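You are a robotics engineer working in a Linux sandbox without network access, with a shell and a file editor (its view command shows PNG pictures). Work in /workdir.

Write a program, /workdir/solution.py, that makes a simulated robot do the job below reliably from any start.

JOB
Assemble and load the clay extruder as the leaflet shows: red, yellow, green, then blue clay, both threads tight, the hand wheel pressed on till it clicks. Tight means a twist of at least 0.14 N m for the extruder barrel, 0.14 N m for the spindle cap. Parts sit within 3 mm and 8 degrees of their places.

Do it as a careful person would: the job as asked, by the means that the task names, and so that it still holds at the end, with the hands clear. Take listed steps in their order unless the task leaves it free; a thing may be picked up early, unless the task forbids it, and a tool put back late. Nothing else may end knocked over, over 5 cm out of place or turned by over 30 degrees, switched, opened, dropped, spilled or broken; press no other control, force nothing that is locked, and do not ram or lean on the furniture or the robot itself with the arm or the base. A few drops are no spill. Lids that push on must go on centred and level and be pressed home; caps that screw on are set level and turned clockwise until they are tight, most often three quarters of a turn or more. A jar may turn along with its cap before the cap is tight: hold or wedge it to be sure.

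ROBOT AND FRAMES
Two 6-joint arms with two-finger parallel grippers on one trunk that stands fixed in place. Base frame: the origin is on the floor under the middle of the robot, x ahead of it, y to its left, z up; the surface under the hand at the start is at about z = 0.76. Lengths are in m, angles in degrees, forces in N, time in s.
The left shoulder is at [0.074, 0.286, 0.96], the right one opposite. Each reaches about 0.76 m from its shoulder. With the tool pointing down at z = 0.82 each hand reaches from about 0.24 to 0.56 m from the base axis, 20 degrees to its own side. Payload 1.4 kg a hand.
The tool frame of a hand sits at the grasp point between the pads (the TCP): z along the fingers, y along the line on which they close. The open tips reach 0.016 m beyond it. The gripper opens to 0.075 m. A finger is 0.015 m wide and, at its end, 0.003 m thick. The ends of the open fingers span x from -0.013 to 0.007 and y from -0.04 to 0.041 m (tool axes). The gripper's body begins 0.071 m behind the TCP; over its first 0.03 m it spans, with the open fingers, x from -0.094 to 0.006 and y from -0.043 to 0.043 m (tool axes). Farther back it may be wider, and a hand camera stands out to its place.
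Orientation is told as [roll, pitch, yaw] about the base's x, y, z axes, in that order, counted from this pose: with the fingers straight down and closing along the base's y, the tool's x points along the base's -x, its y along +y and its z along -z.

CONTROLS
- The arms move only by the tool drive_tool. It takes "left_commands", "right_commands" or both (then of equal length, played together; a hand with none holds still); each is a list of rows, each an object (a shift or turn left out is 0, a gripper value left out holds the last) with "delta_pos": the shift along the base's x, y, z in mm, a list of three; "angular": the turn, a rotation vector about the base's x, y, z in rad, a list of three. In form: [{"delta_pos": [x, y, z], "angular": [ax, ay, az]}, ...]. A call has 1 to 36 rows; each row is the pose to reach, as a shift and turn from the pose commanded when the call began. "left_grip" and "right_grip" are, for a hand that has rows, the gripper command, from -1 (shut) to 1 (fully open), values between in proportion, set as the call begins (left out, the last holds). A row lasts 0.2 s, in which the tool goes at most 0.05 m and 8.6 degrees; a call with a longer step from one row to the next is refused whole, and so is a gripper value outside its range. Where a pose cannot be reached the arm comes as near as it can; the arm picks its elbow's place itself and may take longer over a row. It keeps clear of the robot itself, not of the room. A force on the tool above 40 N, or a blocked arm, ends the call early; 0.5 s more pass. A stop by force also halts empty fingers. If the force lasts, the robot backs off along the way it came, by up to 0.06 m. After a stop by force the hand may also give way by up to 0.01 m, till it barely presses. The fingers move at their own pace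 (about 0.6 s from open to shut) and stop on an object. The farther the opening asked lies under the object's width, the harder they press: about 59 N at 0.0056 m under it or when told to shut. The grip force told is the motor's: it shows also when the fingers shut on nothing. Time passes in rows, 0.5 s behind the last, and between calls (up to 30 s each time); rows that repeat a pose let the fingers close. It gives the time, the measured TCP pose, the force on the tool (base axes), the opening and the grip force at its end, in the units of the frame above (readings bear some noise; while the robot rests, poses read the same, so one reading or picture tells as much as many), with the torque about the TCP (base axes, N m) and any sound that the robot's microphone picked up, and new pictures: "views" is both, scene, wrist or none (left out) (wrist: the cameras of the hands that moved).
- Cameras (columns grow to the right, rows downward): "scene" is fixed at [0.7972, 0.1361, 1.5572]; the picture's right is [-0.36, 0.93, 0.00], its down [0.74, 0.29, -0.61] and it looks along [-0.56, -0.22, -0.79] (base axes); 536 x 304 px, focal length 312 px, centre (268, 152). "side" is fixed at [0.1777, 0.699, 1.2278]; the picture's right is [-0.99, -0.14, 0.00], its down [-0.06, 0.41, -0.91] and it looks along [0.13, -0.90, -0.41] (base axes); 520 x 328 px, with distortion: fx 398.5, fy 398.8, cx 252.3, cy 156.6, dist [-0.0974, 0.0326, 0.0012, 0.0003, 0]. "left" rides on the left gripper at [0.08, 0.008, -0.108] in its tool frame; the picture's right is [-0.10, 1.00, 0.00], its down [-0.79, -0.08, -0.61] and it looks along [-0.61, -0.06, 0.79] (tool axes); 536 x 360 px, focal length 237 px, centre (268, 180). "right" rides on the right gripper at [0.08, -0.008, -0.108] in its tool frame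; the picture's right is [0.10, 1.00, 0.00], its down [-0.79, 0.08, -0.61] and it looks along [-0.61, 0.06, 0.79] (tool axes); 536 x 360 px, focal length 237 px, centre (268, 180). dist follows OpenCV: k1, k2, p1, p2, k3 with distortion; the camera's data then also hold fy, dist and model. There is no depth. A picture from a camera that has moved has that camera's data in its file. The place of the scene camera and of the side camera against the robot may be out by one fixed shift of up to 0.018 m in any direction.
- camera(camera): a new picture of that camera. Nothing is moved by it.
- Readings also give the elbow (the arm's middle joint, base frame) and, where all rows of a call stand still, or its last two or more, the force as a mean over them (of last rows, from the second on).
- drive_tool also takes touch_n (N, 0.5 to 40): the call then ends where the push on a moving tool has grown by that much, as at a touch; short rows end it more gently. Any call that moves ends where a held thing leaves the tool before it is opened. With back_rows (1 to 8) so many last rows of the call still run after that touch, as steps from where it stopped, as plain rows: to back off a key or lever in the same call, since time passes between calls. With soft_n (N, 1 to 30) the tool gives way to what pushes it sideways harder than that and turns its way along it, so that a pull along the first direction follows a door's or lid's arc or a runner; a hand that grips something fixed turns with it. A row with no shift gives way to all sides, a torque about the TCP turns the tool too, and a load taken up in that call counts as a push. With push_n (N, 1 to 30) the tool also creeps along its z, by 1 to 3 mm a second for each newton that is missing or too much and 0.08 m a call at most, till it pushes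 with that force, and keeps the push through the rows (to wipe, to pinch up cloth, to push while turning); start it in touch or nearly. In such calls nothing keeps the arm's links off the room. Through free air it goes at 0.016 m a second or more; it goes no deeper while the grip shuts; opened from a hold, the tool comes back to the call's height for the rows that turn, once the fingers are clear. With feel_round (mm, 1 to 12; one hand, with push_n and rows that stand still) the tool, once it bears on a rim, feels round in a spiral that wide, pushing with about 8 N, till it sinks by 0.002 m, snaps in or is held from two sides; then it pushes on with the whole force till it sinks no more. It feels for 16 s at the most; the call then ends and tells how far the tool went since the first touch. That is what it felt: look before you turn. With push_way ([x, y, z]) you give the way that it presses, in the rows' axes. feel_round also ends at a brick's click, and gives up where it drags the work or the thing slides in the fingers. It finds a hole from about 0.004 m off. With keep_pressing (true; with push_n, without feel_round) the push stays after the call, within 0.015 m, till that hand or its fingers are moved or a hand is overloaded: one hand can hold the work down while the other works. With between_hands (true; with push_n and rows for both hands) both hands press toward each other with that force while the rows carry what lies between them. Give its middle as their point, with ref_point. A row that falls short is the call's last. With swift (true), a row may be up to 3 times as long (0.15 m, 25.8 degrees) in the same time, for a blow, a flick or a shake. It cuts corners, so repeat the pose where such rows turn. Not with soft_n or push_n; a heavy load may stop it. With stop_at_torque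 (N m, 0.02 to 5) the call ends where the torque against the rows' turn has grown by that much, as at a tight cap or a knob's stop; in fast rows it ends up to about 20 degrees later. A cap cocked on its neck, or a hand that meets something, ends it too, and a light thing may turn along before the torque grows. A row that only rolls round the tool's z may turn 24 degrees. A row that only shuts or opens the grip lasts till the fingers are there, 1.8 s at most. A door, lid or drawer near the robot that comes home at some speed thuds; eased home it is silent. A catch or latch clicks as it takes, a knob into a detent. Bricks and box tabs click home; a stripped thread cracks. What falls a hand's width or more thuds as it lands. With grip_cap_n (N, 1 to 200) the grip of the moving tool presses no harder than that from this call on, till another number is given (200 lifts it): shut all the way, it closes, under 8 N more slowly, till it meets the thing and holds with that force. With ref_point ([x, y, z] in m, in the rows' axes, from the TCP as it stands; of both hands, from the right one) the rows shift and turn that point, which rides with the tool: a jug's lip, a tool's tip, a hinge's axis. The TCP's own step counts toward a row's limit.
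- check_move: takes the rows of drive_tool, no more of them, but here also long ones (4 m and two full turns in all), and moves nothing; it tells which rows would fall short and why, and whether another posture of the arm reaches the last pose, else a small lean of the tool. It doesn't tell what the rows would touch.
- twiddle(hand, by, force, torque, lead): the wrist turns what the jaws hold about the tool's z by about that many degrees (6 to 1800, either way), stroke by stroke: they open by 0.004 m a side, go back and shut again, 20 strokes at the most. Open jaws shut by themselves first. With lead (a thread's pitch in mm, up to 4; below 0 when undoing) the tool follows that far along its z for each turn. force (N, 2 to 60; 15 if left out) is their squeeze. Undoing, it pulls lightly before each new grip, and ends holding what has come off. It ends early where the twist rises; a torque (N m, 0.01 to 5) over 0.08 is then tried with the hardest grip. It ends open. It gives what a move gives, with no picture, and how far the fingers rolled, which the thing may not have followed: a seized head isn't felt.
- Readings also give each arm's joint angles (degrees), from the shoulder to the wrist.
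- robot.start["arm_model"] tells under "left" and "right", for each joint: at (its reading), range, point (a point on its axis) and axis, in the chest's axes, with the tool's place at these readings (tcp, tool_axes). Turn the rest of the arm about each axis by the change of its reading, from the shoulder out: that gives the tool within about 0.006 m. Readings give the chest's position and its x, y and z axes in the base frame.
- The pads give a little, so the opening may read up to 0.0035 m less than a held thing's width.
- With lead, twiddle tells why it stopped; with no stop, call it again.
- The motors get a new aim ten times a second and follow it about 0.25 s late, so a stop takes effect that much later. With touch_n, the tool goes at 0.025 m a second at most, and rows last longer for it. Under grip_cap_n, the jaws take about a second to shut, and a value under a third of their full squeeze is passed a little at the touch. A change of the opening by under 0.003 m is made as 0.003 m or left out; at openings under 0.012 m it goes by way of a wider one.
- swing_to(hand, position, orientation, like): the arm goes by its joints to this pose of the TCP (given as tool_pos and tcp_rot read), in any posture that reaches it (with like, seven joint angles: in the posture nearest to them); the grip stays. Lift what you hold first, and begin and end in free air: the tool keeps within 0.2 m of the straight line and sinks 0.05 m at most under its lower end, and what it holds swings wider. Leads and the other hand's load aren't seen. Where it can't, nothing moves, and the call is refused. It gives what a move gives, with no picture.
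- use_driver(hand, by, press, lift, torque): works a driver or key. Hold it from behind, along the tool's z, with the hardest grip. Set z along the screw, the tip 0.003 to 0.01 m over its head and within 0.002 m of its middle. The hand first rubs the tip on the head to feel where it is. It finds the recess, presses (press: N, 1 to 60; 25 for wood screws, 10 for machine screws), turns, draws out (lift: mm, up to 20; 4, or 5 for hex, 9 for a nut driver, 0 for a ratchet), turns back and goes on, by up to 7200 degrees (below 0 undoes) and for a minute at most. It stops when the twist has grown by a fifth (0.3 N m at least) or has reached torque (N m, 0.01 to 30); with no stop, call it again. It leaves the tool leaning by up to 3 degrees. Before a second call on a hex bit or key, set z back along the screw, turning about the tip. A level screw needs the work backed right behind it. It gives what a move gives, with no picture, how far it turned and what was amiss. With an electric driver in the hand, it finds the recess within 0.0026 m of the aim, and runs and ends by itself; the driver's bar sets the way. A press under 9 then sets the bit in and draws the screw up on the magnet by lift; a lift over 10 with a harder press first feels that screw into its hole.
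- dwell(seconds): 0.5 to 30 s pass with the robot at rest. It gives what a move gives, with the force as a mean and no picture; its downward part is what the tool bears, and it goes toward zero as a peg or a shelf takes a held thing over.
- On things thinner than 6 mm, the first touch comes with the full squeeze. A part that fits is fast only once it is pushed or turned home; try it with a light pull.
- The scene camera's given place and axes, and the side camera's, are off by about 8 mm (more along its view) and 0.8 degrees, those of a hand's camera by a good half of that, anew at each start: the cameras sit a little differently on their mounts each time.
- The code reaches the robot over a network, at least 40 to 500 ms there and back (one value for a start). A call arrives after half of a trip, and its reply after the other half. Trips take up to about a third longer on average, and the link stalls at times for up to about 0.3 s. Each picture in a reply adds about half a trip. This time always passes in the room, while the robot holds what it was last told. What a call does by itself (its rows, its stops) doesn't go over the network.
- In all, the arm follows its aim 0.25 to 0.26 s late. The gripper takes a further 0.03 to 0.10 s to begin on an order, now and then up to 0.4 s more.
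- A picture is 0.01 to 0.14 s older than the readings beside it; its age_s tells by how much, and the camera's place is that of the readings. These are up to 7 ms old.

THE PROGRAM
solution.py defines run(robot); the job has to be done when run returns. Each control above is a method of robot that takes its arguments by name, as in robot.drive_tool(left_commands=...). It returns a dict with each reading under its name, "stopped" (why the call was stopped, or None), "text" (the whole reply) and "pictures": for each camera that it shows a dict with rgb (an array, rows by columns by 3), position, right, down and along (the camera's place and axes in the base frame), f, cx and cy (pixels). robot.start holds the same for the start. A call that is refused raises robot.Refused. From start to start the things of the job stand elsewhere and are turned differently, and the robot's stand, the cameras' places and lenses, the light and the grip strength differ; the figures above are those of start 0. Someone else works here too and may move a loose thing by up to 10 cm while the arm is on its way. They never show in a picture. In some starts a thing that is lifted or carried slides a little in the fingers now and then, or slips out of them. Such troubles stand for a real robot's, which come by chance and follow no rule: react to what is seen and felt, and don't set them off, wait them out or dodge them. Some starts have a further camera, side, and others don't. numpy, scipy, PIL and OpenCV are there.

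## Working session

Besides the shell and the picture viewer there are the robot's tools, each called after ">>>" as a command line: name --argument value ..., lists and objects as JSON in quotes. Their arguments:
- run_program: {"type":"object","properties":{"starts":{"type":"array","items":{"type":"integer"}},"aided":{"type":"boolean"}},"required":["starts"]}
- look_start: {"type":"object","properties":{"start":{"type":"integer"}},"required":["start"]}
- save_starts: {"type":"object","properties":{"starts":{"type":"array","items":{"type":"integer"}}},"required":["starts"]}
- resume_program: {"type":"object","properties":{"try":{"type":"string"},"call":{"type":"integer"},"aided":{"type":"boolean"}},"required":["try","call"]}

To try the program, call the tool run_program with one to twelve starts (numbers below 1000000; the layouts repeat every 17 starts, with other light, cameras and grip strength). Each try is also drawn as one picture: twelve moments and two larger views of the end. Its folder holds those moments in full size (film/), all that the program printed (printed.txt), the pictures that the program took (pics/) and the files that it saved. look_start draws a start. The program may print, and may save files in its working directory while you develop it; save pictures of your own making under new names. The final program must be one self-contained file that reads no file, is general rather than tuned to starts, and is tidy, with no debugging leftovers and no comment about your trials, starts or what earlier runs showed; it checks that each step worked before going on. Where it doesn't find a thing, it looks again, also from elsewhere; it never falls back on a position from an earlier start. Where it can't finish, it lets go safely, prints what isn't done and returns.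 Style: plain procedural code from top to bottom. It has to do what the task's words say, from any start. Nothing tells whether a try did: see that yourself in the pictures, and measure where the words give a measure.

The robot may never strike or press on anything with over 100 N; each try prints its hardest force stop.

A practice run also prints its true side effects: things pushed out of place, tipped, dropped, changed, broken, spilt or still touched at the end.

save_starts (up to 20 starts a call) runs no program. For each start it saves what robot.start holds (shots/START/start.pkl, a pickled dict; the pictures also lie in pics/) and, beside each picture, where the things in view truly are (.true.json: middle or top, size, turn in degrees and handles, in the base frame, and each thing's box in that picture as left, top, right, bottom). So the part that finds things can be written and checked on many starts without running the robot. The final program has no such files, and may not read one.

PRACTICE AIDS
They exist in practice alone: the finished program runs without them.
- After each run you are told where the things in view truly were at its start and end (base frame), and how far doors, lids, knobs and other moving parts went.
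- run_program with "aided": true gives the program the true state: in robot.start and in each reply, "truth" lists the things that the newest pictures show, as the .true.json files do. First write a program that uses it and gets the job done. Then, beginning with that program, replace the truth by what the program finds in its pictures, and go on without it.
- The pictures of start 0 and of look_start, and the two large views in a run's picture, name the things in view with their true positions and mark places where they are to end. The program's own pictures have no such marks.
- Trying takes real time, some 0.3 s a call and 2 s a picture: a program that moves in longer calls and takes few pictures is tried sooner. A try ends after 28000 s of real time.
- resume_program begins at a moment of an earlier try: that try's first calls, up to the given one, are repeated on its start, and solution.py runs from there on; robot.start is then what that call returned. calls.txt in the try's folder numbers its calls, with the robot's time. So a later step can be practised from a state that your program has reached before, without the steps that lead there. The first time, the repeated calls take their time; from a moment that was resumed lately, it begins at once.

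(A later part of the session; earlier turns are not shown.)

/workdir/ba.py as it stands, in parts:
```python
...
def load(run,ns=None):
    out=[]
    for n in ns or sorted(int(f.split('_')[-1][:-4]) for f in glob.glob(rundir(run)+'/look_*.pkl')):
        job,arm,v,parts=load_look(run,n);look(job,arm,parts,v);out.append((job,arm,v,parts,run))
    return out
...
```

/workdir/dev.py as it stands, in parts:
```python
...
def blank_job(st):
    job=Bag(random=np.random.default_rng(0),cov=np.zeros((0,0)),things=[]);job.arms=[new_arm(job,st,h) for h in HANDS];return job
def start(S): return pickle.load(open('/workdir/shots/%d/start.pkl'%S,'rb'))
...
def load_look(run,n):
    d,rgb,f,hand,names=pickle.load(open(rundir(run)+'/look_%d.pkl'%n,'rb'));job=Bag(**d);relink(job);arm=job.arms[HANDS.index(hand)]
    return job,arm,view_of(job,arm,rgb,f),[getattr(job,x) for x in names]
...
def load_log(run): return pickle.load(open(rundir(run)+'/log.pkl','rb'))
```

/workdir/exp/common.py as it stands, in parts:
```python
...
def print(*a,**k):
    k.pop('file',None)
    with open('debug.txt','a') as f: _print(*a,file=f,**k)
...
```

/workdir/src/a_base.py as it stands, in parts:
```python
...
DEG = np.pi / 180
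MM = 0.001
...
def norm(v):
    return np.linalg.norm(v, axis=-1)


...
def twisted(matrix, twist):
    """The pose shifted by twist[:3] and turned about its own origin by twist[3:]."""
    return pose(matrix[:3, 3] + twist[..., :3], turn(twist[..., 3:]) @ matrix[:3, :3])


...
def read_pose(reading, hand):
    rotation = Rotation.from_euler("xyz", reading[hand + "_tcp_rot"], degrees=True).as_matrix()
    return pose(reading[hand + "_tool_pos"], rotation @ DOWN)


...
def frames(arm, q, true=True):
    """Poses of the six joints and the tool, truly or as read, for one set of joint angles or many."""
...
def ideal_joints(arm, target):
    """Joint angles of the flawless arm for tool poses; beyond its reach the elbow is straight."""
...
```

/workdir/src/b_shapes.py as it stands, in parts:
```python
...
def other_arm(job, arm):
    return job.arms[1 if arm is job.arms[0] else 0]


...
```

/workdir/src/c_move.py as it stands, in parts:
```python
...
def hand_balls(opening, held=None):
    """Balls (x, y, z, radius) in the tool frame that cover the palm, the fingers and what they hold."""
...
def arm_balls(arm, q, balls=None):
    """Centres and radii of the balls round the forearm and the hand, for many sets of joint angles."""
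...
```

>>> run_program --starts '[0,3,4,5,6,7,8,11,12,14,15,2]' --aided true

```text
start 0: the program ran to its end; ended at 139 s after 67 calls; force stops 0; side effects: none; picture: runs/033_start0/film.png
truly, at the start (base frame, m): brass die middle [0.212, 0.064, 0.769], turned 131.0 degrees; clay pellet middle [0.286, -0.225, 0.778], turned -68.0 degrees; clay pellet middle [0.278, -0.109, 0.778], turned 66.0 degrees; clay pellet middle [0.316, -0.078, 0.778], turned -89.0 degrees; clay pellet middle [0.209, -0.254, 0.771], turned -98.0 degrees; piston middle [0.252, 0.008, 0.776], turned -12.0 degrees; extruder barrel middle [0.394, 0.224, 0.788], turned -78.0 degrees; spindle cap middle [0.42, -0.379, 0.774], turned 170.0 degrees; hand wheel middle [0.466, -0.332, 0.782], turned -34.0 degrees; extruder board middle [0.37, -0.04, 0.764], turned -90.0 degrees; extruder stand middle [0.42, -0.04, 0.799], turned -90.0 degrees; extruder leaflet middle [0.671, -0.004, 0.893], turned -90.0 degrees
truly, at the end (base frame, m): brass die middle [0.212, 0.064, 0.769], turned 131.0 degrees; clay pellet middle [0.286, -0.225, 0.778], turned -68.0 degrees; clay pellet middle [0.278, -0.109, 0.778], turned 66.0 degrees; clay pellet middle [0.316, -0.078, 0.778], turned -89.0 degrees; clay pellet middle [0.209, -0.254, 0.771], turned -98.0 degrees; piston middle [0.252, 0.008, 0.776], turned -12.0 degrees; extruder barrel middle [0.394, 0.224, 0.788], turned -78.0 degrees; spindle cap middle [0.42, -0.379, 0.774], turned 170.0 degrees; hand wheel middle [0.466, -0.332, 0.782], turned -34.0 degrees; extruder board middle [0.37, -0.04, 0.764], turned -90.0 degrees; extruder stand middle [0.42, -0.04, 0.799], turned -90.0 degrees; extruder leaflet middle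 [0.671, -0.004, 0.893], turned -90.0 degrees; paper template middle [0.702, 0.385, 0.763], its own corners [[0.543, 0.511, 0.76], [0.499, 0.402, 0.76], [0.862, 0.259, 0.76], [0.904, 0.368, 0.762]], 100% lying open; eraser middle [0.82, 0.13, 0.766], turned -70.0 degrees
truly, parts that move: cat's head turns from -20 (shut) to 20 (open) degrees: -0 at the start, -0 to -0 on the way, -0 at the end

start 3: the program ran to its end; ended at 104 s after 56 calls; force stops 0; side effects: none; picture: runs/033_start3/film.png
truly, at the start (base frame, m): brass die middle [0.489, 0.265, 0.77], turned 169.0 degrees; clay pellet middle [0.469, -0.354, 0.769], turned 68.0 degrees; clay pellet middle [0.37, -0.284, 0.778], turned -171.0 degrees; clay pellet middle [0.548, -0.149, 0.778], turned -137.0 degrees; clay pellet middle [0.54, -0.236, 0.778], turned 28.0 degrees; piston middle [0.383, 0.042, 0.776], turned 131.0 degrees; extruder barrel middle [0.443, 0.17, 0.788], turned -135.0 degrees; spindle cap middle [0.552, -0.31, 0.783], turned -149.0 degrees; hand wheel middle [0.411, -0.055, 0.782], turned -91.0 degrees; extruder board middle [0.47, -0.04, 0.764], turned -90.0 degrees; extruder stand middle [0.52, -0.04, 0.799], turned -90.0 degrees
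truly, at the end (base frame, m): brass die middle [0.489, 0.265, 0.77], turned 169.0 degrees; clay pellet middle [0.469, -0.354, 0.769], turned 68.0 degrees; clay pellet middle [0.37, -0.284, 0.778], turned -171.0 degrees; clay pellet middle [0.548, -0.149, 0.778], turned -137.0 degrees; clay pellet middle [0.54, -0.236, 0.778], turned 28.0 degrees; piston middle [0.442, 0.091, 0.776], turned 134.0 degrees; extruder barrel middle [0.427, 0.184, 0.788], turned 144.0 degrees; spindle cap middle [0.552, -0.311, 0.783], turned -135.0 degrees; hand wheel middle [0.411, -0.055, 0.782], turned -91.0 degrees; extruder board middle [0.47, -0.04, 0.764], turned -90.0 degrees; extruder stand middle [0.52, -0.04, 0.799], turned -90.0 degrees; extruder leaflet middle [0.754, -0.057, 0.893], turned -88.0 degrees; eraser middle [0.92, 0.13, 0.766], turned -70.0 degrees; firm red clay slab middle [0.92, 0.03, 0.764], turned -85.0 degrees; paper template middle [0.802, 0.385, 0.763], its own corners [[0.643, 0.511, 0.76], [0.599, 0.402, 0.76], [0.962, 0.259, 0.76], [1.004, 0.368, 0.762]], 100% lying open; bead board middle [0.465, -0.012, 0.455], turned -90.0 degrees
ravel(job, arm, options[chosen])
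    ~~~~~~^^^^^^^^^^^^^^^^^^^^^^^^^^^
  File "solution.py", line 648, in travel
    go_by(job, arm, stops, **options)
    ~~~~~^^^^^^^^^^^^^^^^^^^^^^^^^^^^
  File "solution.py", line 657, in go_by
    raise Trouble("the %s arm did not get where it was sent (%s)" % (arm.name, reading["stopped"]))
<run_path>.Trouble: the left arm did not get where it was sent (None)

start 4: the program ran to its end; ended at 120 s after 58 calls; force stops 0; side effects: none; picture: runs/033_start4/film.png
truly, at the start (base frame, m): brass die middle [0.466, 0.02, 0.774], turned -117.0 degrees; clay pellet middle [0.358, 0.066, 0.77], turned 89.0 degrees; clay pellet middle [0.461, -0.252, 0.778], turned -126.0 degrees; clay pellet middle [0.46, -0.027, 0.778], turned -35.0 degrees; clay pellet middle [0.477, -0.137, 0.778], turned -132.0 degrees; piston middle [0.617, 0.217, 0.776], turned -74.0 degrees; extruder barrel middle [0.471, 0.119, 0.788], turned -65.0 degrees; spindle cap middle [0.383, -0.072, 0.779], turned 161.0 degrees; hand wheel middle [0.388, -0.256, 0.782], turned 115.0 degrees; extruder board middle [0.52, -0.04, 0.764], turned -90.0 degrees; extruder stand middle [0.57, -0.04, 0.799], turned -90.0 degrees
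truly, at the end (base frame, m): brass die middle [0.466, 0.02, 0.774], turned -117.0 degrees; clay pellet middle [0.358, 0.066, 0.77], turned 89.0 degrees; clay pellet middle [0.461, -0.252, 0.778], turned -126.0 degrees; clay pellet middle [0.46, -0.027, 0.778], turned -35.0 degrees; clay pellet middle [0.477, -0.137, 0.778], turned -132.0 degrees; piston middle [0.617, 0.217, 0.776], turned -74.0 degrees; extruder barrel middle [0.471, 0.119, 0.788], turned -65.0 degrees; spindle cap middle [0.383, -0.072, 0.779], turned 161.0 degrees; hand wheel middle [0.388, -0.256, 0.782], turned 115.0 degrees; extruder board middle [0.52, -0.04, 0.764], turned -90.0 degrees; extruder stand middle [0.57, -0.04, 0.799], turned -90.0 degrees; extruder leaflet middle [0.799, -0.039, 0.893], turned -88.0 degrees; bead pin middle [0.465, 0.128, 0.515], turned -90.0 degrees; bead pin middle [0.53, 0.128, 0.515], turned -90.0 degrees; baking rack base middle [0.555, -0.012, 0.456], turned -90.0 degrees; bead board middle [0.515, -0.012, 0.455], turned -90.0 degrees
ravel(job, arm, options[chosen])
    ~~~~~~^^^^^^^^^^^^^^^^^^^^^^^^^^^
  File "solution.py", line 648, in travel
    go_by(job, arm, stops, **options)
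    ~~~~~^^^^^^^^^^^^^^^^^^^^^^^^^^^^
  File "solution.py", line 657, in go_by
    raise Trouble("the %s arm did not get where it was sent (%s)" % (arm.name, reading["stopped"]))
<run_path>.Trouble: the left arm did not get where it was sent (None)

start 5: the program ran to its end; ended at 144 s after 67 calls; force stops 0; side effects: none; picture: runs/033_start5/film.png
truly, at the start (base frame, m): brass die middle [0.205, 0.122, 0.765], turned 2.0 degrees; clay pellet middle [0.299, -0.172, 0.778], turned -32.0 degrees; clay pellet middle [0.237, -0.108, 0.778], turned -19.0 degrees; clay pellet middle [0.377, 0.118, 0.778], turned -18.0 degrees; clay pellet middle [0.246, 0.088, 0.778], turned 82.0 degrees; piston middle [0.231, 0.21, 0.776], turned 71.0 degrees; extruder barrel middle [0.391, 0.209, 0.788], turned -81.0 degrees; spindle cap middle [0.447, -0.233, 0.783], turned 42.0 degrees; hand wheel middle [0.327, 0.036, 0.782], turned -155.0 degrees; extruder board middle [0.37, 0.01, 0.764], turned -90.0 degrees; extruder stand middle [0.42, 0.01, 0.799], turned -90.0 degrees; extruder leaflet middle [0.642, -0.006, 0.893], turned -89.0 degrees
truly, at the end (base frame, m): brass die middle [0.205, 0.122, 0.765], turned 2.0 degrees; clay pellet middle [0.299, -0.172, 0.778], turned -32.0 degrees; clay pellet middle [0.237, -0.108, 0.778], turned -19.0 degrees; clay pellet middle [0.377, 0.118, 0.778], turned -18.0 degrees; clay pellet middle [0.246, 0.088, 0.778], turned 82.0 degrees; piston middle [0.231, 0.21, 0.776], turned 71.0 degrees; extruder barrel middle [0.391, 0.209, 0.788], turned -81.0 degrees; spindle cap middle [0.447, -0.233, 0.783], turned 42.0 degrees; hand wheel middle [0.327, 0.036, 0.782], turned -155.0 degrees; extruder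 board middle [0.37, 0.01, 0.764], turned -90.0 degrees; extruder stand middle [0.42, 0.01, 0.799], turned -90.0 degrees; extruder leaflet middle [0.642, -0.006, 0.893], turned -89.0 degrees
truly, parts that move: cat's head turns from -20 (shut) to 20 (open) degrees: -0 at the start, -0 to -0 on the way, -0 at the end

start 6: the program ran to its end; ended at 140 s after 67 calls; force stops 0; side effects: none; picture: runs/033_start6/film.png
truly, at the start (base frame, m): brass die middle [0.388, 0.283, 0.774], turned 81.0 degrees; clay pellet middle [0.553, -0.087, 0.778], turned 17.0 degrees; clay pellet middle [0.574, -0.227, 0.778], turned 1.0 degrees; clay pellet middle [0.359, -0.107, 0.772], turned 39.0 degrees; clay pellet middle [0.41, 0.203, 0.778], turned 5.0 degrees; piston middle [0.53, 0.19, 0.776], turned 18.0 degrees; extruder barrel middle [0.449, -0.024, 0.788], turned -27.0 degrees; spindle cap middle [0.418, -0.176, 0.783], turned 56.0 degrees; hand wheel middle [0.51, -0.176, 0.782], turned 82.0 degrees; extruder board middle [0.52, 0.06, 0.764], turned -90.0 degrees; extruder stand middle [0.57, 0.06, 0.799], turned -90.0 degrees
truly, at the end (base frame, m): brass die middle [0.388, 0.283, 0.774], turned 81.0 degrees; clay pellet middle [0.553, -0.087, 0.778], turned 17.0 degrees; clay pellet middle [0.574, -0.227, 0.778], turned 1.0 degrees; clay pellet middle [0.359, -0.107, 0.772], turned 39.0 degrees; clay pellet middle [0.41, 0.203, 0.778], turned 5.0 degrees; piston middle [0.53, 0.19, 0.776], turned 18.0 degrees; extruder barrel middle [0.449, -0.024, 0.788], turned -27.0 degrees; spindle cap middle [0.418, -0.176, 0.783], turned 56.0 degrees; hand wheel middle [0.51, -0.176, 0.782], turned 82.0 degrees; extruder board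 middle [0.52, 0.06, 0.764], turned -90.0 degrees; extruder stand middle [0.57, 0.06, 0.799], turned -90.0 degrees; bead pin middle [0.465, 0.228, 0.515], turned -90.0 degrees; extruder leaflet middle [0.822, 0.128, 0.893], turned -91.0 degrees; baking rack base middle [0.555, 0.088, 0.456], turned -90.0 degrees; bead board middle [0.515, 0.088, 0.455], turned -90.0 degrees

start 7: the program ran to its end; ended at 146 s after 67 calls; force stops 0; side effects: none; picture: runs/033_start7/film.png
truly, at the start (base frame, m): brass die middle [0.294, -0.157, 0.774], turned 89.0 degrees; clay pellet middle [0.507, -0.261, 0.778], turned -163.0 degrees; clay pellet middle [0.231, 0.074, 0.778], turned -131.0 degrees; clay pellet middle [0.407, -0.246, 0.778], turned -162.0 degrees; clay pellet middle [0.239, -0.112, 0.778], turned -56.0 degrees; piston middle [0.388, 0.321, 0.77], turned 77.0 degrees; extruder barrel middle [0.343, 0.181, 0.788], turned 64.0 degrees; spindle cap middle [0.315, 0.028, 0.783], turned -158.0 degrees; hand wheel middle [0.262, -0.056, 0.782], turned 65.0 degrees; extruder stand middle [0.42, 0.01, 0.799], turned -90.0 degrees; extruder board middle [0.37, 0.01, 0.764], turned -90.0 degrees; extruder leaflet middle [0.655, 0.063, 0.893], turned -92.0 degrees
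truly, at the end (base frame, m): brass die middle [0.294, -0.157, 0.774], turned 89.0 degrees; clay pellet middle [0.507, -0.261, 0.778], turned -163.0 degrees; clay pellet middle [0.231, 0.074, 0.778], turned -131.0 degrees; clay pellet middle [0.407, -0.246, 0.778], turned -162.0 degrees; clay pellet middle [0.239, -0.112, 0.778], turned -56.0 degrees; piston middle [0.388, 0.321, 0.77], turned 77.0 degrees; extruder barrel middle [0.343, 0.181, 0.788], turned 64.0 degrees; spindle cap middle [0.315, 0.028, 0.783], turned -158.0 degrees; hand wheel middle [0.262, -0.056, 0.782], turned 65.0 degrees; extruder board middle [0.37, 0.01, 0.764], turned -90.0 degrees; extruder stand middle [0.42, 0.01, 0.799], turned -90.0 degrees; extruder leaflet middle [0.655, 0.063, 0.893], turned -92.0 degrees; burnt clay offcut middle [0.71, -0.29, 0.766], turned -90.0 degrees
truly, parts that move: cat's head turns from -20 (shut) to 20 (open) degrees: -0 at the start, -0 to -0 on the way, -0 at the end

start 8: the program ran to its end; ended at 166 s after 67 calls; force stops 0; side effects: none; picture: runs/033_start8/film.png
truly, at the start (base frame, m): brass die middle [0.258, -0.123, 0.774], turned 2.0 degrees; clay pellet middle [0.323, 0.099, 0.778], turned 69.0 degrees; clay pellet middle [0.255, 0.191, 0.778], turned 79.0 degrees; clay pellet middle [0.444, -0.114, 0.778], turned 31.0 degrees; clay pellet middle [0.419, 0.101, 0.778], turned 7.0 degrees; piston middle [0.207, 0.173, 0.767], turned -97.0 degrees; extruder barrel middle [0.475, 0.256, 0.788], turned 93.0 degrees; spindle cap middle [0.506, -0.341, 0.774], turned -122.0 degrees; hand wheel middle [0.311, -0.309, 0.777], turned 178.0 degrees; extruder board middle [0.37, 0.01, 0.764], turned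 -90.0 degrees; extruder stand middle [0.42, 0.01, 0.799], turned -90.0 degrees; extruder leaflet middle [0.667, -0.01, 0.893], turned -88.0 degrees
truly, at the end (base frame, m): brass die middle [0.258, -0.123, 0.774], turned 2.0 degrees; clay pellet middle [0.323, 0.099, 0.778], turned 69.0 degrees; clay pellet middle [0.255, 0.191, 0.778], turned 79.0 degrees; clay pellet middle [0.444, -0.114, 0.778], turned 31.0 degrees; clay pellet middle [0.419, 0.101, 0.778], turned 7.0 degrees; piston middle [0.207, 0.173, 0.767], turned -97.0 degrees; extruder barrel middle [0.475, 0.256, 0.788], turned 93.0 degrees; spindle cap middle [0.506, -0.341, 0.774], turned -122.0 degrees; hand wheel middle [0.311, -0.309, 0.777], turned 178.0 degrees; extruder board middle [0.37, 0.01, 0.764], turned -90.0 degrees; extruder stand middle [0.42, 0.01, 0.799], turned -90.0 degrees; extruder leaflet middle [0.667, -0.01, 0.893], turned -88.0 degrees; bead board middle [0.365, 0.038, 0.455], turned -90.0 degrees
truly, parts that move: cat's head turns from -20 (shut) to 20 (open) degrees: -0 at the start, -0 to -0 on the way, -0 at the end

start 11: the program ran to its end; ended at 167 s after 66 calls; force stops 0; side effects: none; picture: runs/033_start11/film.png
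truly, at the start (base frame, m): brass die middle [0.356, -0.079, 0.774], turned 180.0 degrees; clay pellet middle [0.366, -0.182, 0.778], turned -94.0 degrees; clay pellet middle [0.249, -0.243, 0.77], turned 90.0 degrees; clay pellet middle [0.395, -0.138, 0.778], turned 39.0 degrees; clay pellet middle [0.321, 0.048, 0.778], turned -149.0 degrees; piston middle [0.261, 0.091, 0.77], turned 90.0 degrees; extruder barrel middle [0.304, 0.221, 0.787], turned 82.0 degrees; spindle cap middle [0.444, -0.327, 0.777], turned 101.0 degrees; hand wheel middle [0.517, -0.298, 0.782], turned 71.0 degrees; extruder board middle [0.42, -0.04, 0.764], turned -90.0 degrees; extruder stand middle [0.47, -0.04, 0.799], turned -90.0 degrees
truly, at the end (base frame, m): brass die middle [0.356, -0.079, 0.774], turned 180.0 degrees; clay pellet middle [0.366, -0.182, 0.778], turned -94.0 degrees; clay pellet middle [0.249, -0.243, 0.77], turned 90.0 degrees; clay pellet middle [0.395, -0.138, 0.778], turned 39.0 degrees; clay pellet middle [0.321, 0.048, 0.778], turned -149.0 degrees; piston middle [0.261, 0.091, 0.77], turned 90.0 degrees; extruder barrel middle [0.304, 0.221, 0.787], turned 82.0 degrees; spindle cap middle [0.444, -0.327, 0.777], turned 101.0 degrees; hand wheel middle [0.517, -0.298, 0.782], turned 71.0 degrees; extruder board middle [0.42, -0.04, 0.764], turned -90.0 degrees; extruder stand middle [0.47, -0.04, 0.799], turned -90.0 degrees; extruder leaflet middle [0.708, -0.094, 0.893], turned -87.0 degrees; bead board middle [0.415, -0.012, 0.455], turned -90.0 degrees; paper template middle [0.752, 0.385, 0.763], its own corners [[0.593, 0.511, 0.76], [0.549, 0.402, 0.76], [0.912, 0.259, 0.76], [0.954, 0.368, 0.762]], 100% lying open

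start 12: the program ran to its end; ended at 119 s after 63 calls; force stops 0; side effects: none; picture: runs/033_start12/film.png
truly, at the start (base frame, m): brass die middle [0.214, -0.177, 0.77], turned 159.0 degrees; clay pellet middle [0.405, 0.098, 0.778], turned -102.0 degrees; clay pellet middle [0.251, -0.027, 0.778], turned 151.0 degrees; clay pellet middle [0.226, -0.272, 0.778], turned -136.0 degrees; clay pellet middle [0.277, -0.186, 0.778], turned 38.0 degrees; piston middle [0.395, 0.24, 0.776], turned -86.0 degrees; extruder barrel middle [0.328, 0.277, 0.782], turned 54.0 degrees; spindle cap middle [0.379, -0.335, 0.777], turned -159.0 degrees; hand wheel middle [0.401, -0.304, 0.782], turned 132.0 degrees; extruder board middle [0.37, -0.04, 0.764], turned -90.0 degrees; extruder stand middle [0.42, -0.04, 0.799], turned -90.0 degrees; extruder leaflet middle [0.658, -0.071, 0.893], turned -88.0 degrees; burnt clay offcut middle [0.69, -0.376, 0.764], turned -38.0 degrees
truly, at the end (base frame, m): brass die middle [0.214, -0.177, 0.77], turned 159.0 degrees; clay pellet middle [0.405, 0.098, 0.778], turned -102.0 degrees; clay pellet middle [0.306, 0.013, 0.778], turned 149.0 degrees; clay pellet middle [0.226, -0.272, 0.778], turned -136.0 degrees; clay pellet middle [0.277, -0.186, 0.778], turned 38.0 degrees; piston middle [0.395, 0.24, 0.776], turned -86.0 degrees; extruder barrel middle [0.328, 0.277, 0.782], turned 54.0 degrees; spindle cap middle [0.379, -0.335, 0.777], turned -159.0 degrees; hand wheel middle [0.401, -0.304, 0.782], turned 132.0 degrees; extruder board middle [0.37, -0.04, 0.764], turned -90.0 degrees; extruder stand middle [0.42, -0.04, 0.799], turned -90.0 degrees; paper template middle [0.702, 0.385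, 0.763], its own corners [[0.543, 0.511, 0.76], [0.499, 0.402, 0.76], [0.862, 0.259, 0.76], [0.904, 0.368, 0.762]], 100% lying open; extruder leaflet middle [0.658, -0.071, 0.893], turned -88.0 degrees; eraser middle [0.82, 0.13, 0.766], turned -70.0 degrees; bead board middle [0.365, -0.012, 0.455], turned -90.0 degrees; cat's head middle [0.825, 0.404, 0.894], turned to -0.0 degrees (shut -20.0, open 20.0)
truly, parts that move: cat's head turns from -20 (shut) to 20 (open) degrees: -0 at the start, -0 to -0 on the way, -0 at the end

start 14: the program ran to its end; ended at 40 s after 25 calls; force stops 0; side effects: none; picture: runs/033_start14/film.png
truly, at the start (base frame, m): brass die middle [0.426, -0.075, 0.774], turned -118.0 degrees; clay pellet middle [0.531, -0.147, 0.778], turned 48.0 degrees; clay pellet middle [0.344, -0.17, 0.778], turned 104.0 degrees; clay pellet middle [0.394, -0.183, 0.778], turned 97.0 degrees; clay pellet middle [0.435, -0.304, 0.778], turned -86.0 degrees; piston middle [0.455, 0.276, 0.77], turned 0.0 degrees; extruder barrel middle [0.36, 0.145, 0.788], turned 71.0 degrees; spindle cap middle [0.417, 0.044, 0.783], turned 80.0 degrees; hand wheel middle [0.516, -0.3, 0.782], turned -56.0 degrees; extruder board middle [0.47, -0.04, 0.764], turned -90.0 degrees; extruder stand middle [0.52, -0.04, 0.799], turned -90.0 degrees
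truly, at the end (base frame, m): brass die middle [0.426, -0.075, 0.774], turned -118.0 degrees; clay pellet middle [0.531, -0.147, 0.778], turned 48.0 degrees; clay pellet middle [0.344, -0.17, 0.778], turned 104.0 degrees; clay pellet middle [0.394, -0.183, 0.778], turned 97.0 degrees; clay pellet middle [0.435, -0.304, 0.778], turned -86.0 degrees; piston middle [0.455, 0.276, 0.77], turned 0.0 degrees; extruder barrel middle [0.36, 0.145, 0.788], turned 71.0 degrees; spindle cap middle [0.417, 0.044, 0.783], turned 80.0 degrees; hand wheel middle [0.516, -0.3, 0.782], turned -56.0 degrees
Traceback (most recent call last):
  File "solution.py", line 1696, in run
    b=np.array([t for t in T if t['name']=='extruder board'][0]['centre']);b[2]=BOARD_TOP
               ~~~~~~~~~~~~~~~~~~~~~~~~~~~~~~~~~~~~~~~~~~~~~^^^
IndexError: list index out of range

start 15: the program ran to its end; ended at 156 s after 67 calls; force stops 0; side effects: none; picture: runs/033_start15/film.png
truly, at the start (base frame, m): brass die middle [0.545, -0.038, 0.774], turned -143.0 degrees; clay pellet middle [0.33, -0.133, 0.778], turned -66.0 degrees; clay pellet middle [0.413, -0.192, 0.778], turned -101.0 degrees; clay pellet middle [0.308, 0.106, 0.769], turned -25.0 degrees; clay pellet middle [0.41, 0.022, 0.778], turned -60.0 degrees; piston middle [0.31, 0.063, 0.77], turned -94.0 degrees; extruder barrel middle [0.348, 0.261, 0.786], turned -97.0 degrees; spindle cap middle [0.496, 0.169, 0.783], turned -100.0 degrees; hand wheel middle [0.459, -0.14, 0.782], turned 0.0 degrees; extruder board middle [0.47, 0.06, 0.764], turned -90.0 degrees; extruder stand middle [0.52, 0.06, 0.799], turned -90.0 degrees
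truly, at the end (base frame, m): brass die middle [0.545, -0.038, 0.774], turned -143.0 degrees; clay pellet middle [0.33, -0.133, 0.778], turned -66.0 degrees; clay pellet middle [0.413, -0.192, 0.778], turned -101.0 degrees; clay pellet middle [0.308, 0.106, 0.769], turned -25.0 degrees; clay pellet middle [0.41, 0.022, 0.778], turned -60.0 degrees; piston middle [0.31, 0.063, 0.77], turned -94.0 degrees; extruder barrel middle [0.348, 0.261, 0.786], turned -97.0 degrees; spindle cap middle [0.496, 0.169, 0.783], turned -100.0 degrees; hand wheel middle [0.459, -0.14, 0.782], turned 0.0 degrees; extruder stand middle [0.52, 0.06, 0.799], turned -90.0 degrees; extruder board middle [0.47, 0.06, 0.764], turned -90.0 degrees; extruder leaflet middle [0.749, 0.095, 0.893], turned -95.0 degrees; burnt clay offcut middle [0.81, -0.24, 0.766], turned -90.0 degrees; burnt clay offcut middle [0.79, -0.276, 0.764], turned -38.0 degrees; burnt clay offcut middle [0.81, -0.31, 0.766], turned 10.0 degrees; bead board middle [0.465, 0.088, 0.455], turned -90.0 degrees

start 2: the program ran to its end; ended at 152 s after 67 calls; force stops 0; side effects: none; picture: runs/033_start2/film.png
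truly, at the start (base frame, m): brass die middle [0.527, -0.209, 0.774], turned 60.0 degrees; clay pellet middle [0.409, -0.097, 0.778], turned 170.0 degrees; clay pellet middle [0.342, 0.038, 0.778], turned -41.0 degrees; clay pellet middle [0.43, -0.06, 0.778], turned 75.0 degrees; clay pellet middle [0.402, -0.011, 0.778], turned 63.0 degrees; piston middle [0.449, -0.132, 0.776], turned -14.0 degrees; extruder barrel middle [0.389, 0.214, 0.788], turned 161.0 degrees; spindle cap middle [0.455, 0.075, 0.783], turned 100.0 degrees; hand wheel middle [0.525, -0.289, 0.782], turned 45.0 degrees; extruder board middle [0.47, -0.04, 0.764], turned -90.0 degrees; extruder stand middle [0.52, -0.04, 0.799], turned -90.0 degrees
truly, at the end (base frame, m): brass die middle [0.527, -0.209, 0.774], turned 60.0 degrees; clay pellet middle [0.409, -0.097, 0.778], turned 170.0 degrees; clay pellet middle [0.342, 0.038, 0.778], turned -41.0 degrees; clay pellet middle [0.43, -0.06, 0.778], turned 75.0 degrees; clay pellet middle [0.402, -0.011, 0.778], turned 63.0 degrees; piston middle [0.449, -0.132, 0.776], turned -14.0 degrees; extruder barrel middle [0.389, 0.214, 0.788], turned 161.0 degrees; spindle cap middle [0.455, 0.075, 0.783], turned 100.0 degrees; hand wheel middle [0.525, -0.289, 0.782], turned 45.0 degrees; extruder board middle [0.47, -0.04, 0.764], turned -90.0 degrees; extruder stand middle [0.52, -0.04, 0.799], turned -90.0 degrees; paper template middle [0.802, 0.385, 0.763], its own corners [[0.643, 0.511, 0.76], [0.599, 0.402, 0.76], [0.962, 0.259, 0.76], [1.004, 0.368, 0.762]], 100% lying open; extruder leaflet middle [0.75, -0.079, 0.893], turned -85.0 degrees; bead board middle [0.465, -0.012, 0.455], turned -90.0 degrees; baking rack base middle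 [0.505, -0.012, 0.456], turned -90.0 degrees; cat's head middle [0.925, 0.404, 0.894], turned to -0.0 degrees (shut -20.0, open 20.0)
truly, parts that move: cat's head turns from -20 (shut) to 20 (open) degrees: -0 at the start, -0 to -0 on the way, -0 at the end
```

```bash
cd /workdir && for s in 3 4; do tail -n 22 runs/033_start$s/debug.txt | head -n 9 | cut -c1-250; done; python - <<'E'
from dev import *
for S in (3,4):
    L=load_log('033:%d'%S);job=blank_job(start(S));arm=job.arms[0]
    for e in [e for e in L if e['call']=='drive_tool' and 'left_commands' in e['args']][-4:]:
        r=e['r'];q=ideal_joints(arm,read_pose(r,'left'));print(S,e['n'],len(e['args']['left_commands']),(q/DEG).round(1),r['left_joint angles'],r['left_tool_pos'],r['left_force'],r['time_s'],{k:v for k,v in r.items() if not k.startswith(('left','right','chest','truth'))})
E
```

```text
  look 45 right {'mat': 0.94, 'stand': 0.83} [-0.3 -0.1 -0.5 -0.1  0.   0. ] [] 0.1s
  look 47 right {'mat': 0.84, 'stand': 0.9} [-0.3  0.1 -0.3 -0.   0.2  0.2] [] 0.1s
  look 49 right {'mat': 0.87, 'stand': 0.57} [ 0.3  0.2 -0.2  0.  -0.   0. ] [] 0.7s
  look 51 left {'mat': 0.89, 'stand': 0.9} [-0.9  0.5 -0.6  0.3  0.2  0.3] [] 0.1s
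  look 53 left {'mat': 0.82, 'stand': 0.9} [-0.6 -0.1 -0.9 -0.   0.3 -0.1] [] 0.1s
  look 55 left {'mat': 0.94, 'stand': 0.86} [ 0.4  0.2  2.9 -0.1 -0.5  0.1] [] 0.0s
Traceback (most recent call last):
  File "solution.py", line 1705, in run
    arm=come_close(job,place,V);V.append(look(job,arm));ns.append(job.robot.count())
Traceback (most recent call last):
  File "solution.py", line 1705, in run
    arm=come_close(job,place,V);V.append(look(job,arm));ns.append(job.robot.count())
3 50 18 [-18.8  53.7 -37.1 -24.  -30.1 -78.3] [18.8, 53.7, 0.0, 52.9, 65.9, 59.9, -78.3] [0.5248, 0.0928, 0.865] [6.2, -2.0, 0.3] 97.3 {'stopped': None, 'time_s': 97.3}
3 52 14 [-18.8  38.   -6.5 -59.1 -13.4 -30.7] [18.8, 38.0, 0.0, 83.5, 30.8, 76.6, -30.7] [0.5289, 0.1229, 0.8597] [8.9, -2.9, 0.0] 99.8 {'stopped': None, 'time_s': 99.8}
3 54 10 [-19.4  69.  -62.6 -24.2 -21.1 -57.2] [19.4, 68.6, 0.0, 28.1, 65.4, 68.9, -57.2] [0.5875, 0.0877, 0.849] [10.8, -3.0, 0.7] 102.7 {'stopped': None, 'time_s': 102.7}
3 56 30 [-19.4  69.1 -69.3 -23.  -21.1 -58.3] [19.4, 69.2, 0.0, 20.6, 67.0, 68.9, -58.3] [0.6041, 0.0821, 0.8825] [-7.0, 2.7, 0.1] 104.0 {'stopped': None, 'time_s': 104.0}
4 52 6 [-22.   -0.7  65.  -95.5 -43.  -44.8] [22.0, -0.8, 0.0, 155.0, -5.4, 47.1, -44.8] [0.2696, 0.1177, 0.8275] [-0.7, 0.0, -2.9] 106.0 {'stopped': None, 'time_s': 106.0}
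4 54 20 [-18.1  41.  -11.6 -50.5  -1.4  -2.8] [18.2, 41.0, 0.0, 78.4, 39.4, 88.6, -2.8] [0.5173, 0.1481, 0.8513] [-4.0, 0.7, -0.5] 111.3 {'stopped': None, 'time_s': 111.3}
4 56 14 [ -9.8  43.5  -8.4 -49.7 -48.3 -69.9] [9.8, 43.4, 0.0, 81.8, 40.1, 41.7, -69.7] [0.5127, 0.1239, 0.8473] [-0.8, -0.6, 0.5] 115.2 {'stopped': None, 'time_s': 115.2}
4 58 26 [ -7.6  56.1 -43.7 -20.4 -25.9  42.6] [7.7, 56.1, 0.0, 46.4, 69.6, 64.0, 42.6] [0.5305, 0.1364, 0.8997] [-7.1, 1.4, -0.7] 120.0 {'stopped': None, 'time_s': 120.0}
```

```bash
cd /workdir && tail -n 4 runs/033_start3/calls.txt | cut -c1-300; tail -n 3 runs/033_start4/calls.txt | cut -c1-300; grep -n "TEXT\|STOP" runs/033_start*/debug.txt | cut -c1-250 | head; python - <<'E'
from dev import *
for S,ns in ((3,(53,55)),(4,(55,57))):
    L=load_log('033:%d'%S)
    for n in ns:
        job,arm,v,_=load_look('033:%d'%S,n);print(S,n,'aim',(arm.aim/DEG).round(1),'q',(arm.q/DEG).round(1),'sag',(arm.sag/DEG).round(1),'drag',(arm.drag/DEG).round(1))
        e=L[n];T0=frames(arm,arm.aim,False)[6]
        Q=[ideal_joints(arm,twisted(T0,np.r_[np.array(r['delta_pos'])*MM,r['angular']])) for r in e['args']['left_commands']]
        print((np.array(Q)/DEG).round(1)[[0,1,2,3,4,5,6,len(Q)//2,-2,-1]])
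E
```

```text
53 99.9 s camera
54 102.7 s drive_tool
55 102.8 s camera
56 104.0 s drive_tool
56 115.2 s drive_tool
57 115.4 s camera
58 120.0 s drive_tool
3 53 aim [-18.8  28.9   9.3 -77.5  -5.1  -6.3] q [-18.8  38.1  -6.6 -59.3 -13.3 -30.5] sag [ 0.  -1.2  1.2 -1.   0.7  0.8] drag [0.4 1.5 1.2 1.4 1.6 1.5]
[[-18.8  31.9   4.3 -72.6  -7.7 -12.6]
 [-18.8  34.9  -0.7 -67.7 -10.3 -19. ]
 [-18.8  38.   -5.7 -62.8 -12.9 -25.3]
 [-18.7  41.  -10.7 -57.9 -15.5 -31.7]
 [-18.3  45.4 -17.5 -56.3 -17.8 -32.4]
 [-18.2  49.7 -24.3 -54.7 -20.1 -33.1]
 [-18.2  51.3 -26.7 -54.2 -20.9 -33.3]
 [-18.2  49.7 -24.3 -54.7 -20.1 -33.1]
 [-18.2  51.3 -26.7 -54.2 -20.9 -33.3]
 [-18.6  49.8 -25.5 -55.6 -19.3 -31.8]]
3 55 aim [-18.6  49.8 -25.5 -55.6 -19.3 -31.8] q [-19.4  68.9 -61.5 -24.7 -21.  -57.1] sag [ 0.  -1.9  2.  -1.8  1.3  1.5] drag [0.4 1.2 0.9 1.1 1.4 1.2]
[[-18.3  53.8 -35.5 -46.3 -19.9 -40.7]
 [-18.1  57.8 -45.5 -37.  -20.6 -49.5]
 [-17.8  61.8 -55.5 -27.8 -21.2 -58.4]
 [-15.8  55.2 -50.2 -28.2 -21.3 -61. ]
 [-13.8  48.3 -44.8 -28.7 -21.5 -63.7]
 [-11.8  41.3 -39.3 -29.2 -21.6 -66.5]
 [ -9.6  34.1 -33.6 -29.7 -21.8 -69.4]
 [ 10.8 -35.2  21.2 -34.4 -23.1 -97. ]
 [-39.5  -3.8  45.9 -48.9  -8.  -65.5]
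 [-39.1  -5.   45.  -47.8  -9.4 -66.7]]
4 55 aim [-18.3  41.  -11.3 -50.8  -1.1  -3.1] q [-18.2  41.1 -11.7 -50.6  -1.3  -2.8] sag [-0.1 -0.   0.2 -0.5  0.1 -0. ] drag [0.5 1.2 0.8 1.1 1.4 0.9]
[[-17.2  39.1  -9.9 -51.1  -6.   -7.3]
 [-16.3  38.7  -9.1 -49.9 -11.1 -13.6]
 [-15.4  41.7  -8.9 -49.8 -15.7 -20.4]
 [-14.6  42.1  -8.7 -49.7 -20.3 -27.3]
 [-13.8  42.6  -8.6 -49.5 -24.9 -34.1]
 [-12.9  43.1  -8.4 -49.4 -29.6 -41. ]
 [-12.1  43.5  -8.2 -49.3 -34.2 -47.8]
 [-11.2  44.   -8.  -49.1 -38.9 -54.7]
 [ -9.2  45.1  -7.6 -48.8 -49.8 -70.9]
 [ -9.7  43.9  -8.4 -49.9 -48.4 -70. ]]
4 57 aim [ -9.7  43.9  -8.4 -49.9 -48.4 -70. ] q [ -9.9  43.2  -8.  -50.2 -48.3 -69.5] sag [ 0.   0.2  0.1 -0.4  0.  -0.1] drag [0.5 1.3 0.7 1.2 1.4 0.9]
[[ -9.3  45.2 -10.1 -48.3 -46.1 -64.5]
 [ -9.1  46.1 -12.5 -46.4 -44.7 -57.5]
 [ -8.9  46.9 -14.8 -44.5 -43.3 -50.5]
 [ -8.7  47.8 -17.2 -42.6 -41.9 -43.5]
 [ -8.5  48.6 -19.6 -40.7 -40.5 -36.4]
 [ -8.3  49.5 -21.9 -38.8 -39.1 -29.4]
 [ -8.1  50.3 -24.3 -36.9 -37.7 -22.4]
 [ -6.7  56.3 -40.9 -23.5 -28.   27. ]
 [-13.5  58.2 -42.9 -10.  -15.8  79.5]
 [-13.   56.8 -43.6 -11.2 -17.2  78.6]]
```

```bash
cd /workdir && python - <<'E'
from dev import *
import glob
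for S,n in ((3,52),(4,58)):
    L=load_log('033:%d'%S);e=L[n-1];print({k:v for k,v in e['r'].items() if k!='truth'},{k:v for k,v in e['args'].items() if 'commands' not in k})
    job,arm,v,_=load_look('033:%d'%S,n-1);T0=frames(arm,arm.aim,False)[6];print((arm.aim/DEG).round(1),(arm.q/DEG).round(1))
    Q=[ideal_joints(arm,twisted(T0,np.r_[np.array(r['delta_pos'])*MM,r['angular']])) for r in e['args']['left_commands']]
    print((np.array(Q)/DEG).round(1))
for d in sorted(glob.glob('runs/03[0-3]*')):
    try: L=pickle.load(open(d+'/log.pkl','rb'))
    except: continue
    for a,e in zip(L,L[1:]):
        if e['call']=='drive_tool':
            n=len(e['args'].get('left_commands') or e['args']['right_commands']);dt=e['r']['time_s']-a['r']['time_s']
            if dt<.2*n+.45: print(d,e['n'],n,round(dt,1))
E
```

```text
{'stopped': None, 'time_s': 99.8, 'left_tool_pos': [0.5289, 0.1229, 0.8597], 'left_tcp_rot': [4.0, -30.2, -53.9], 'left_force': [8.9, -2.9, 0.0], 'left_ft_torque': [0.03, 0.12, -0.11], 'left_gripper_width': 0.0037, 'left_grasp_force': 0.2, 'left_joint angles': [18.8, 38.0, 0.0, 83.5, 30.8, 76.6, -30.7], 'left_elbow': [0.233, 0.2408, 1.168], 'left hand out of reach, approached as far as the arm can': 'row 8 (row 8: the arm would meet the other arm; short by 0.004 m and 9.0 degrees)', 'right_tool_pos': [0.4006, 0.0423, 0.8581], 'right_tcp_rot': [-3.0, -9.8, 123.9], 'right_force': [-0.8, -1.3, -0.6], 'right_ft_torque': [-0.04, -0.04, 0.0], 'right_gripper_width': 0.0047, 'right_grasp_force': 0.2, 'right_joint angles': [47.1, 49.4, 0.0, 61.0, 64.4, 81.2, -76.1], 'right_elbow': [0.2102, -0.1389, 1.132], "left joints allow a turn about the tool's z of": [0.0, -150.0], 'chest position': [0.0, 0.0001, 0.9599], 'chest axes': [[1.0, 0.0, 0.0], [0.0, 1.0, 0.0], [0.0, 0.0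, 1.0]]} {}
[-18.8  53.  -36.5 -24.1 -30.1 -78.2] [-18.9  53.7 -37.  -24.3 -30.  -78.2]
[[-18.8  50.5 -32.6 -29.1 -27.1 -72.2]
 [-18.8  47.9 -27.7 -34.8 -24.4 -64.5]
 [-18.8  45.3 -22.9 -40.4 -21.8 -56.9]
 [-18.8  42.8 -18.1 -45.9 -19.2 -49.5]
 [-18.8  40.3 -13.5 -51.3 -16.7 -42.2]
 [-18.8  37.9  -8.9 -56.6 -14.2 -35. ]
 [-18.8  35.5  -4.4 -61.8 -11.7 -27.9]
 [-18.8  33.1   0.1 -66.9  -9.3 -21. ]
 [-18.8  30.8   4.4 -72.   -6.9 -14.1]
 [-18.8  28.5   8.7 -76.9  -4.6  -7.4]
 [-18.8  27.7  10.2 -78.6  -3.8  -5.1]
 [-18.8  27.7  10.2 -78.6  -3.8  -5.1]
 [-18.8  27.7  10.2 -78.6  -3.8  -5.1]
 [-18.8  28.9   9.3 -77.5  -5.1  -6.3]]
{'stopped': None, 'time_s': 120.0, 'left_tool_pos': [0.5305, 0.1364, 0.8997], 'left_tcp_rot': [-24.8, 11.1, 30.7], 'left_force': [-7.1, 1.4, -0.7], 'left_ft_torque': [-0.08, -0.11, -0.06], 'left_gripper_width': 0.0043, 'left_grasp_force': 0.0, 'left_joint angles': [7.7, 56.1, 0.0, 46.4, 69.6, 64.0, 42.6], 'left_elbow': [0.2971, 0.268, 1.1071], 'left hand out of reach, approached as far as the arm can': 'row 18 (row 18: the arm would meet the other arm; short by 0.01 m and 6.0 degrees)', 'right_tool_pos': [0.4504, 0.0104, 0.8434], 'right_tcp_rot': [-3.7, -46.4, -29.1], 'right_force': [0.4, -0.1, -1.5], 'right_ft_torque': [0.04, -0.05, 0.05], 'right_gripper_width': 0.0047, 'right_grasp_force': 0.0, 'right_joint angles': [48.9, 51.9, 0.0, 65.5, 55.3, 136.1, 76.5], 'right_elbow': [0.2102, -0.1278, 1.1229], "left joints allow a turn about the tool's z of": [140.0, 0.0], 'chest position': [-0.0001, 0.0, 0.96], 'chest axes': [[1.0, 0.0, 0.0], [0.0, 1.0, 0.0], [0.0, 0.0, 1.0]]} {}
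[ -9.7  43.9  -8.4 -49.9 -48.4 -70. ] [ -9.9  43.2  -8.  -50.2 -48.3 -69.5]
[[ -9.3  45.2 -10.1 -48.3 -46.1 -64.5]
 [ -9.1  46.1 -12.5 -46.4 -44.7 -57.5]
 [ -8.9  46.9 -14.8 -44.5 -43.3 -50.5]
 [ -8.7  47.8 -17.2 -42.6 -41.9 -43.5]
 [ -8.5  48.6 -19.6 -40.7 -40.5 -36.4]
 [ -8.3  49.5 -21.9 -38.8 -39.1 -29.4]
 [ -8.1  50.3 -24.3 -36.9 -37.7 -22.4]
 [ -7.9  51.2 -26.7 -35.  -36.3 -15.3]
 [ -7.7  52.  -29.  -33.1 -35.   -8.3]
 [ -7.5  52.9 -31.4 -31.2 -33.6  -1.3]
 [ -7.3  53.7 -33.8 -29.2 -32.2   5.8]
 [ -7.1  54.6 -36.1 -27.3 -30.8  12.8]
 [ -6.9  55.4 -38.5 -25.4 -29.4  19.9]
 [ -6.7  56.3 -40.9 -23.5 -28.   27. ]
 [ -6.5  57.1 -43.3 -21.6 -26.6  34. ]
 [ -7.8  57.7 -44.7 -19.7 -25.1  41.1]
 [ -8.3  57.7 -44.  -18.9 -24.2  44.6]
 [ -8.8  57.8 -43.2 -18.  -23.4  48.1]
 [ -9.9  57.9 -43.1 -16.2 -21.6  55.3]
 [-11.   57.9 -43.1 -14.3 -19.9  62.4]
 [-12.   58.  -43.  -12.5 -18.1  69.6]
 [-13.1  58.1 -42.9 -10.7 -16.4  76.9]
 [-13.5  58.2 -42.9 -10.  -15.8  79.5]
 [-13.5  58.2 -42.9 -10.  -15.8  79.5]
 [-13.5  58.2 -42.9 -10.  -15.8  79.5]
 [-13.   56.8 -43.6 -11.2 -17.2  78.6]]Traceback (most recent call last):
  File "<stdin>", line 13, in <module>
KeyError: 'time_s'
```

```bash
cd /workdir && python - <<'E'
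from dev import *
import glob
for S,n,k in ((3,52,7),(4,58,17)):
    L=load_log('033:%d'%S);e=L[n-1]
    job,arm,v,_=load_look('033:%d'%S,n-1);T0=frames(arm,arm.aim,False)[6];o=other_arm(job,arm)
    Q=np.array([ideal_joints(arm,twisted(T0,np.r_[np.array(r['delta_pos'])*MM,r['angular']])) for r in e['args']['left_commands']])
    c,r=arm_balls(arm,Q);t,s=arm_balls(o,o.q)
    G=norm(c[:,:,None]-t[0])-r[:,None]-s
    for i in range(max(k-4,0),k+2): a,b=np.unravel_index(G[i].argmin(),G[i].shape);print(S,i+1,round(G[i].min()/MM),a,b,hand_balls(.004)[a-5]/MM if a>4 else '',hand_balls(.004)[b-5]/MM if b>4 else '')
# smallest gaps that were passed without complaint
best=[]
for d in sorted(glob.glob('runs/0[123]*')):
    try: L=pickle.load(open(d+'/log.pkl','rb'))
    except: continue
    job=blank_job(start(int(d.split('start')[1])%17));m=9
    for e in L:
        r=e['r']
        if e['call']=='drive_tool':
            bad=[k for k in r if 'out of reach' in k]
            if bad: print(d,e['n'],r[bad[0]])
            (c,ra),(t,s)=[arm_balls(a,ideal_joints(a,read_pose(r,a.name)),hand_balls(r[a.name+'_gripper_width'])) for a in job.arms]
            G=norm(c[0][:,None]-t[0])-ra[:,None]-s
            if not bad: best.append((round(G.min()/MM),d[5:],e['n'],np.unravel_index(G.argmin(),G.shape)))
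print([(a,b,c,int(d[0]),int(d[1])) for a,b,c,d in sorted(best)[:14]])
E
```

```text
3 4 46 3 4  
3 5 46 3 4  
3 6 48 3 4  
3 7 47 4 4  
3 8 46 4 4  
3 9 45 4 4  
4 14 83 19 18 [  83.    0. -112.   20.] [ -44.    0. -170.   46.]
4 15 76 19 18 [  83.    0. -112.   20.] [ -44.    0. -170.   46.]
4 16 62 19 18 [  83.    0. -112.   20.] [ -44.    0. -170.   46.]
4 17 55 19 18 [  83.    0. -112.   20.] [ -44.    0. -170.   46.]
4 18 48 19 18 [  83.    0. -112.   20.] [ -44.    0. -170.   46.]
4 19 39 19 18 [  83.    0. -112.   20.] [ -44.    0. -170.   46.]
runs/025_start10 583 row 1 (row 1: joint 4 at its end (1 is at the shoulder); short by 0.005 m and 3.0 degrees)
runs/025_start10 585 row 4 (row 4: joint 4 at its end (1 is at the shoulder); short by 0.004 m and 8.0 degrees)
runs/025_start10 586 row 1 (row 1: joint 4 at its end (1 is at the shoulder); short by 0.011 m and 7.0 degrees)
runs/026_start10 529 row 1 (row 1: joint 4 at its end (1 is at the shoulder); short by 0.005 m and 2.0 degrees)
runs/033_start0 52 row 13 (row 13: the arm would meet the other arm; short by 0.011 m and 10.0 degrees)
runs/033_start3 52 row 8 (row 8: the arm would meet the other arm; short by 0.004 m and 9.0 degrees)
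runs/033_start3 56 row 1 (row 1: the arm can't take that pose from this posture; short by 0.008 m and 5.0 degrees)
runs/033_start4 58 row 18 (row 18: the arm would meet the other arm; short by 0.01 m and 6.0 degrees)
[(32, '018_start10', 453, 14, 15), (32, '033_start7', 44, 9, 19), (33, '018_start10', 396, 14, 15), (33, '018_start10', 412, 14, 15), (34, '018_start10', 383, 14, 15), (34, '018_start10', 420, 14, 15), (34, '033_start4', 49, 16, 18), (35, '017_start10', 340, 14, 16), (35, '017_start10', 342, 14, 16), (35, '018_start10', 433, 14, 45), (35, '018_start10', 437, 14, 45), (35, '018_start10', 438, 14, 45), (35, '018_start10', 441, 14, 45), (35, '018_start10', 442, 14, 45)]
```

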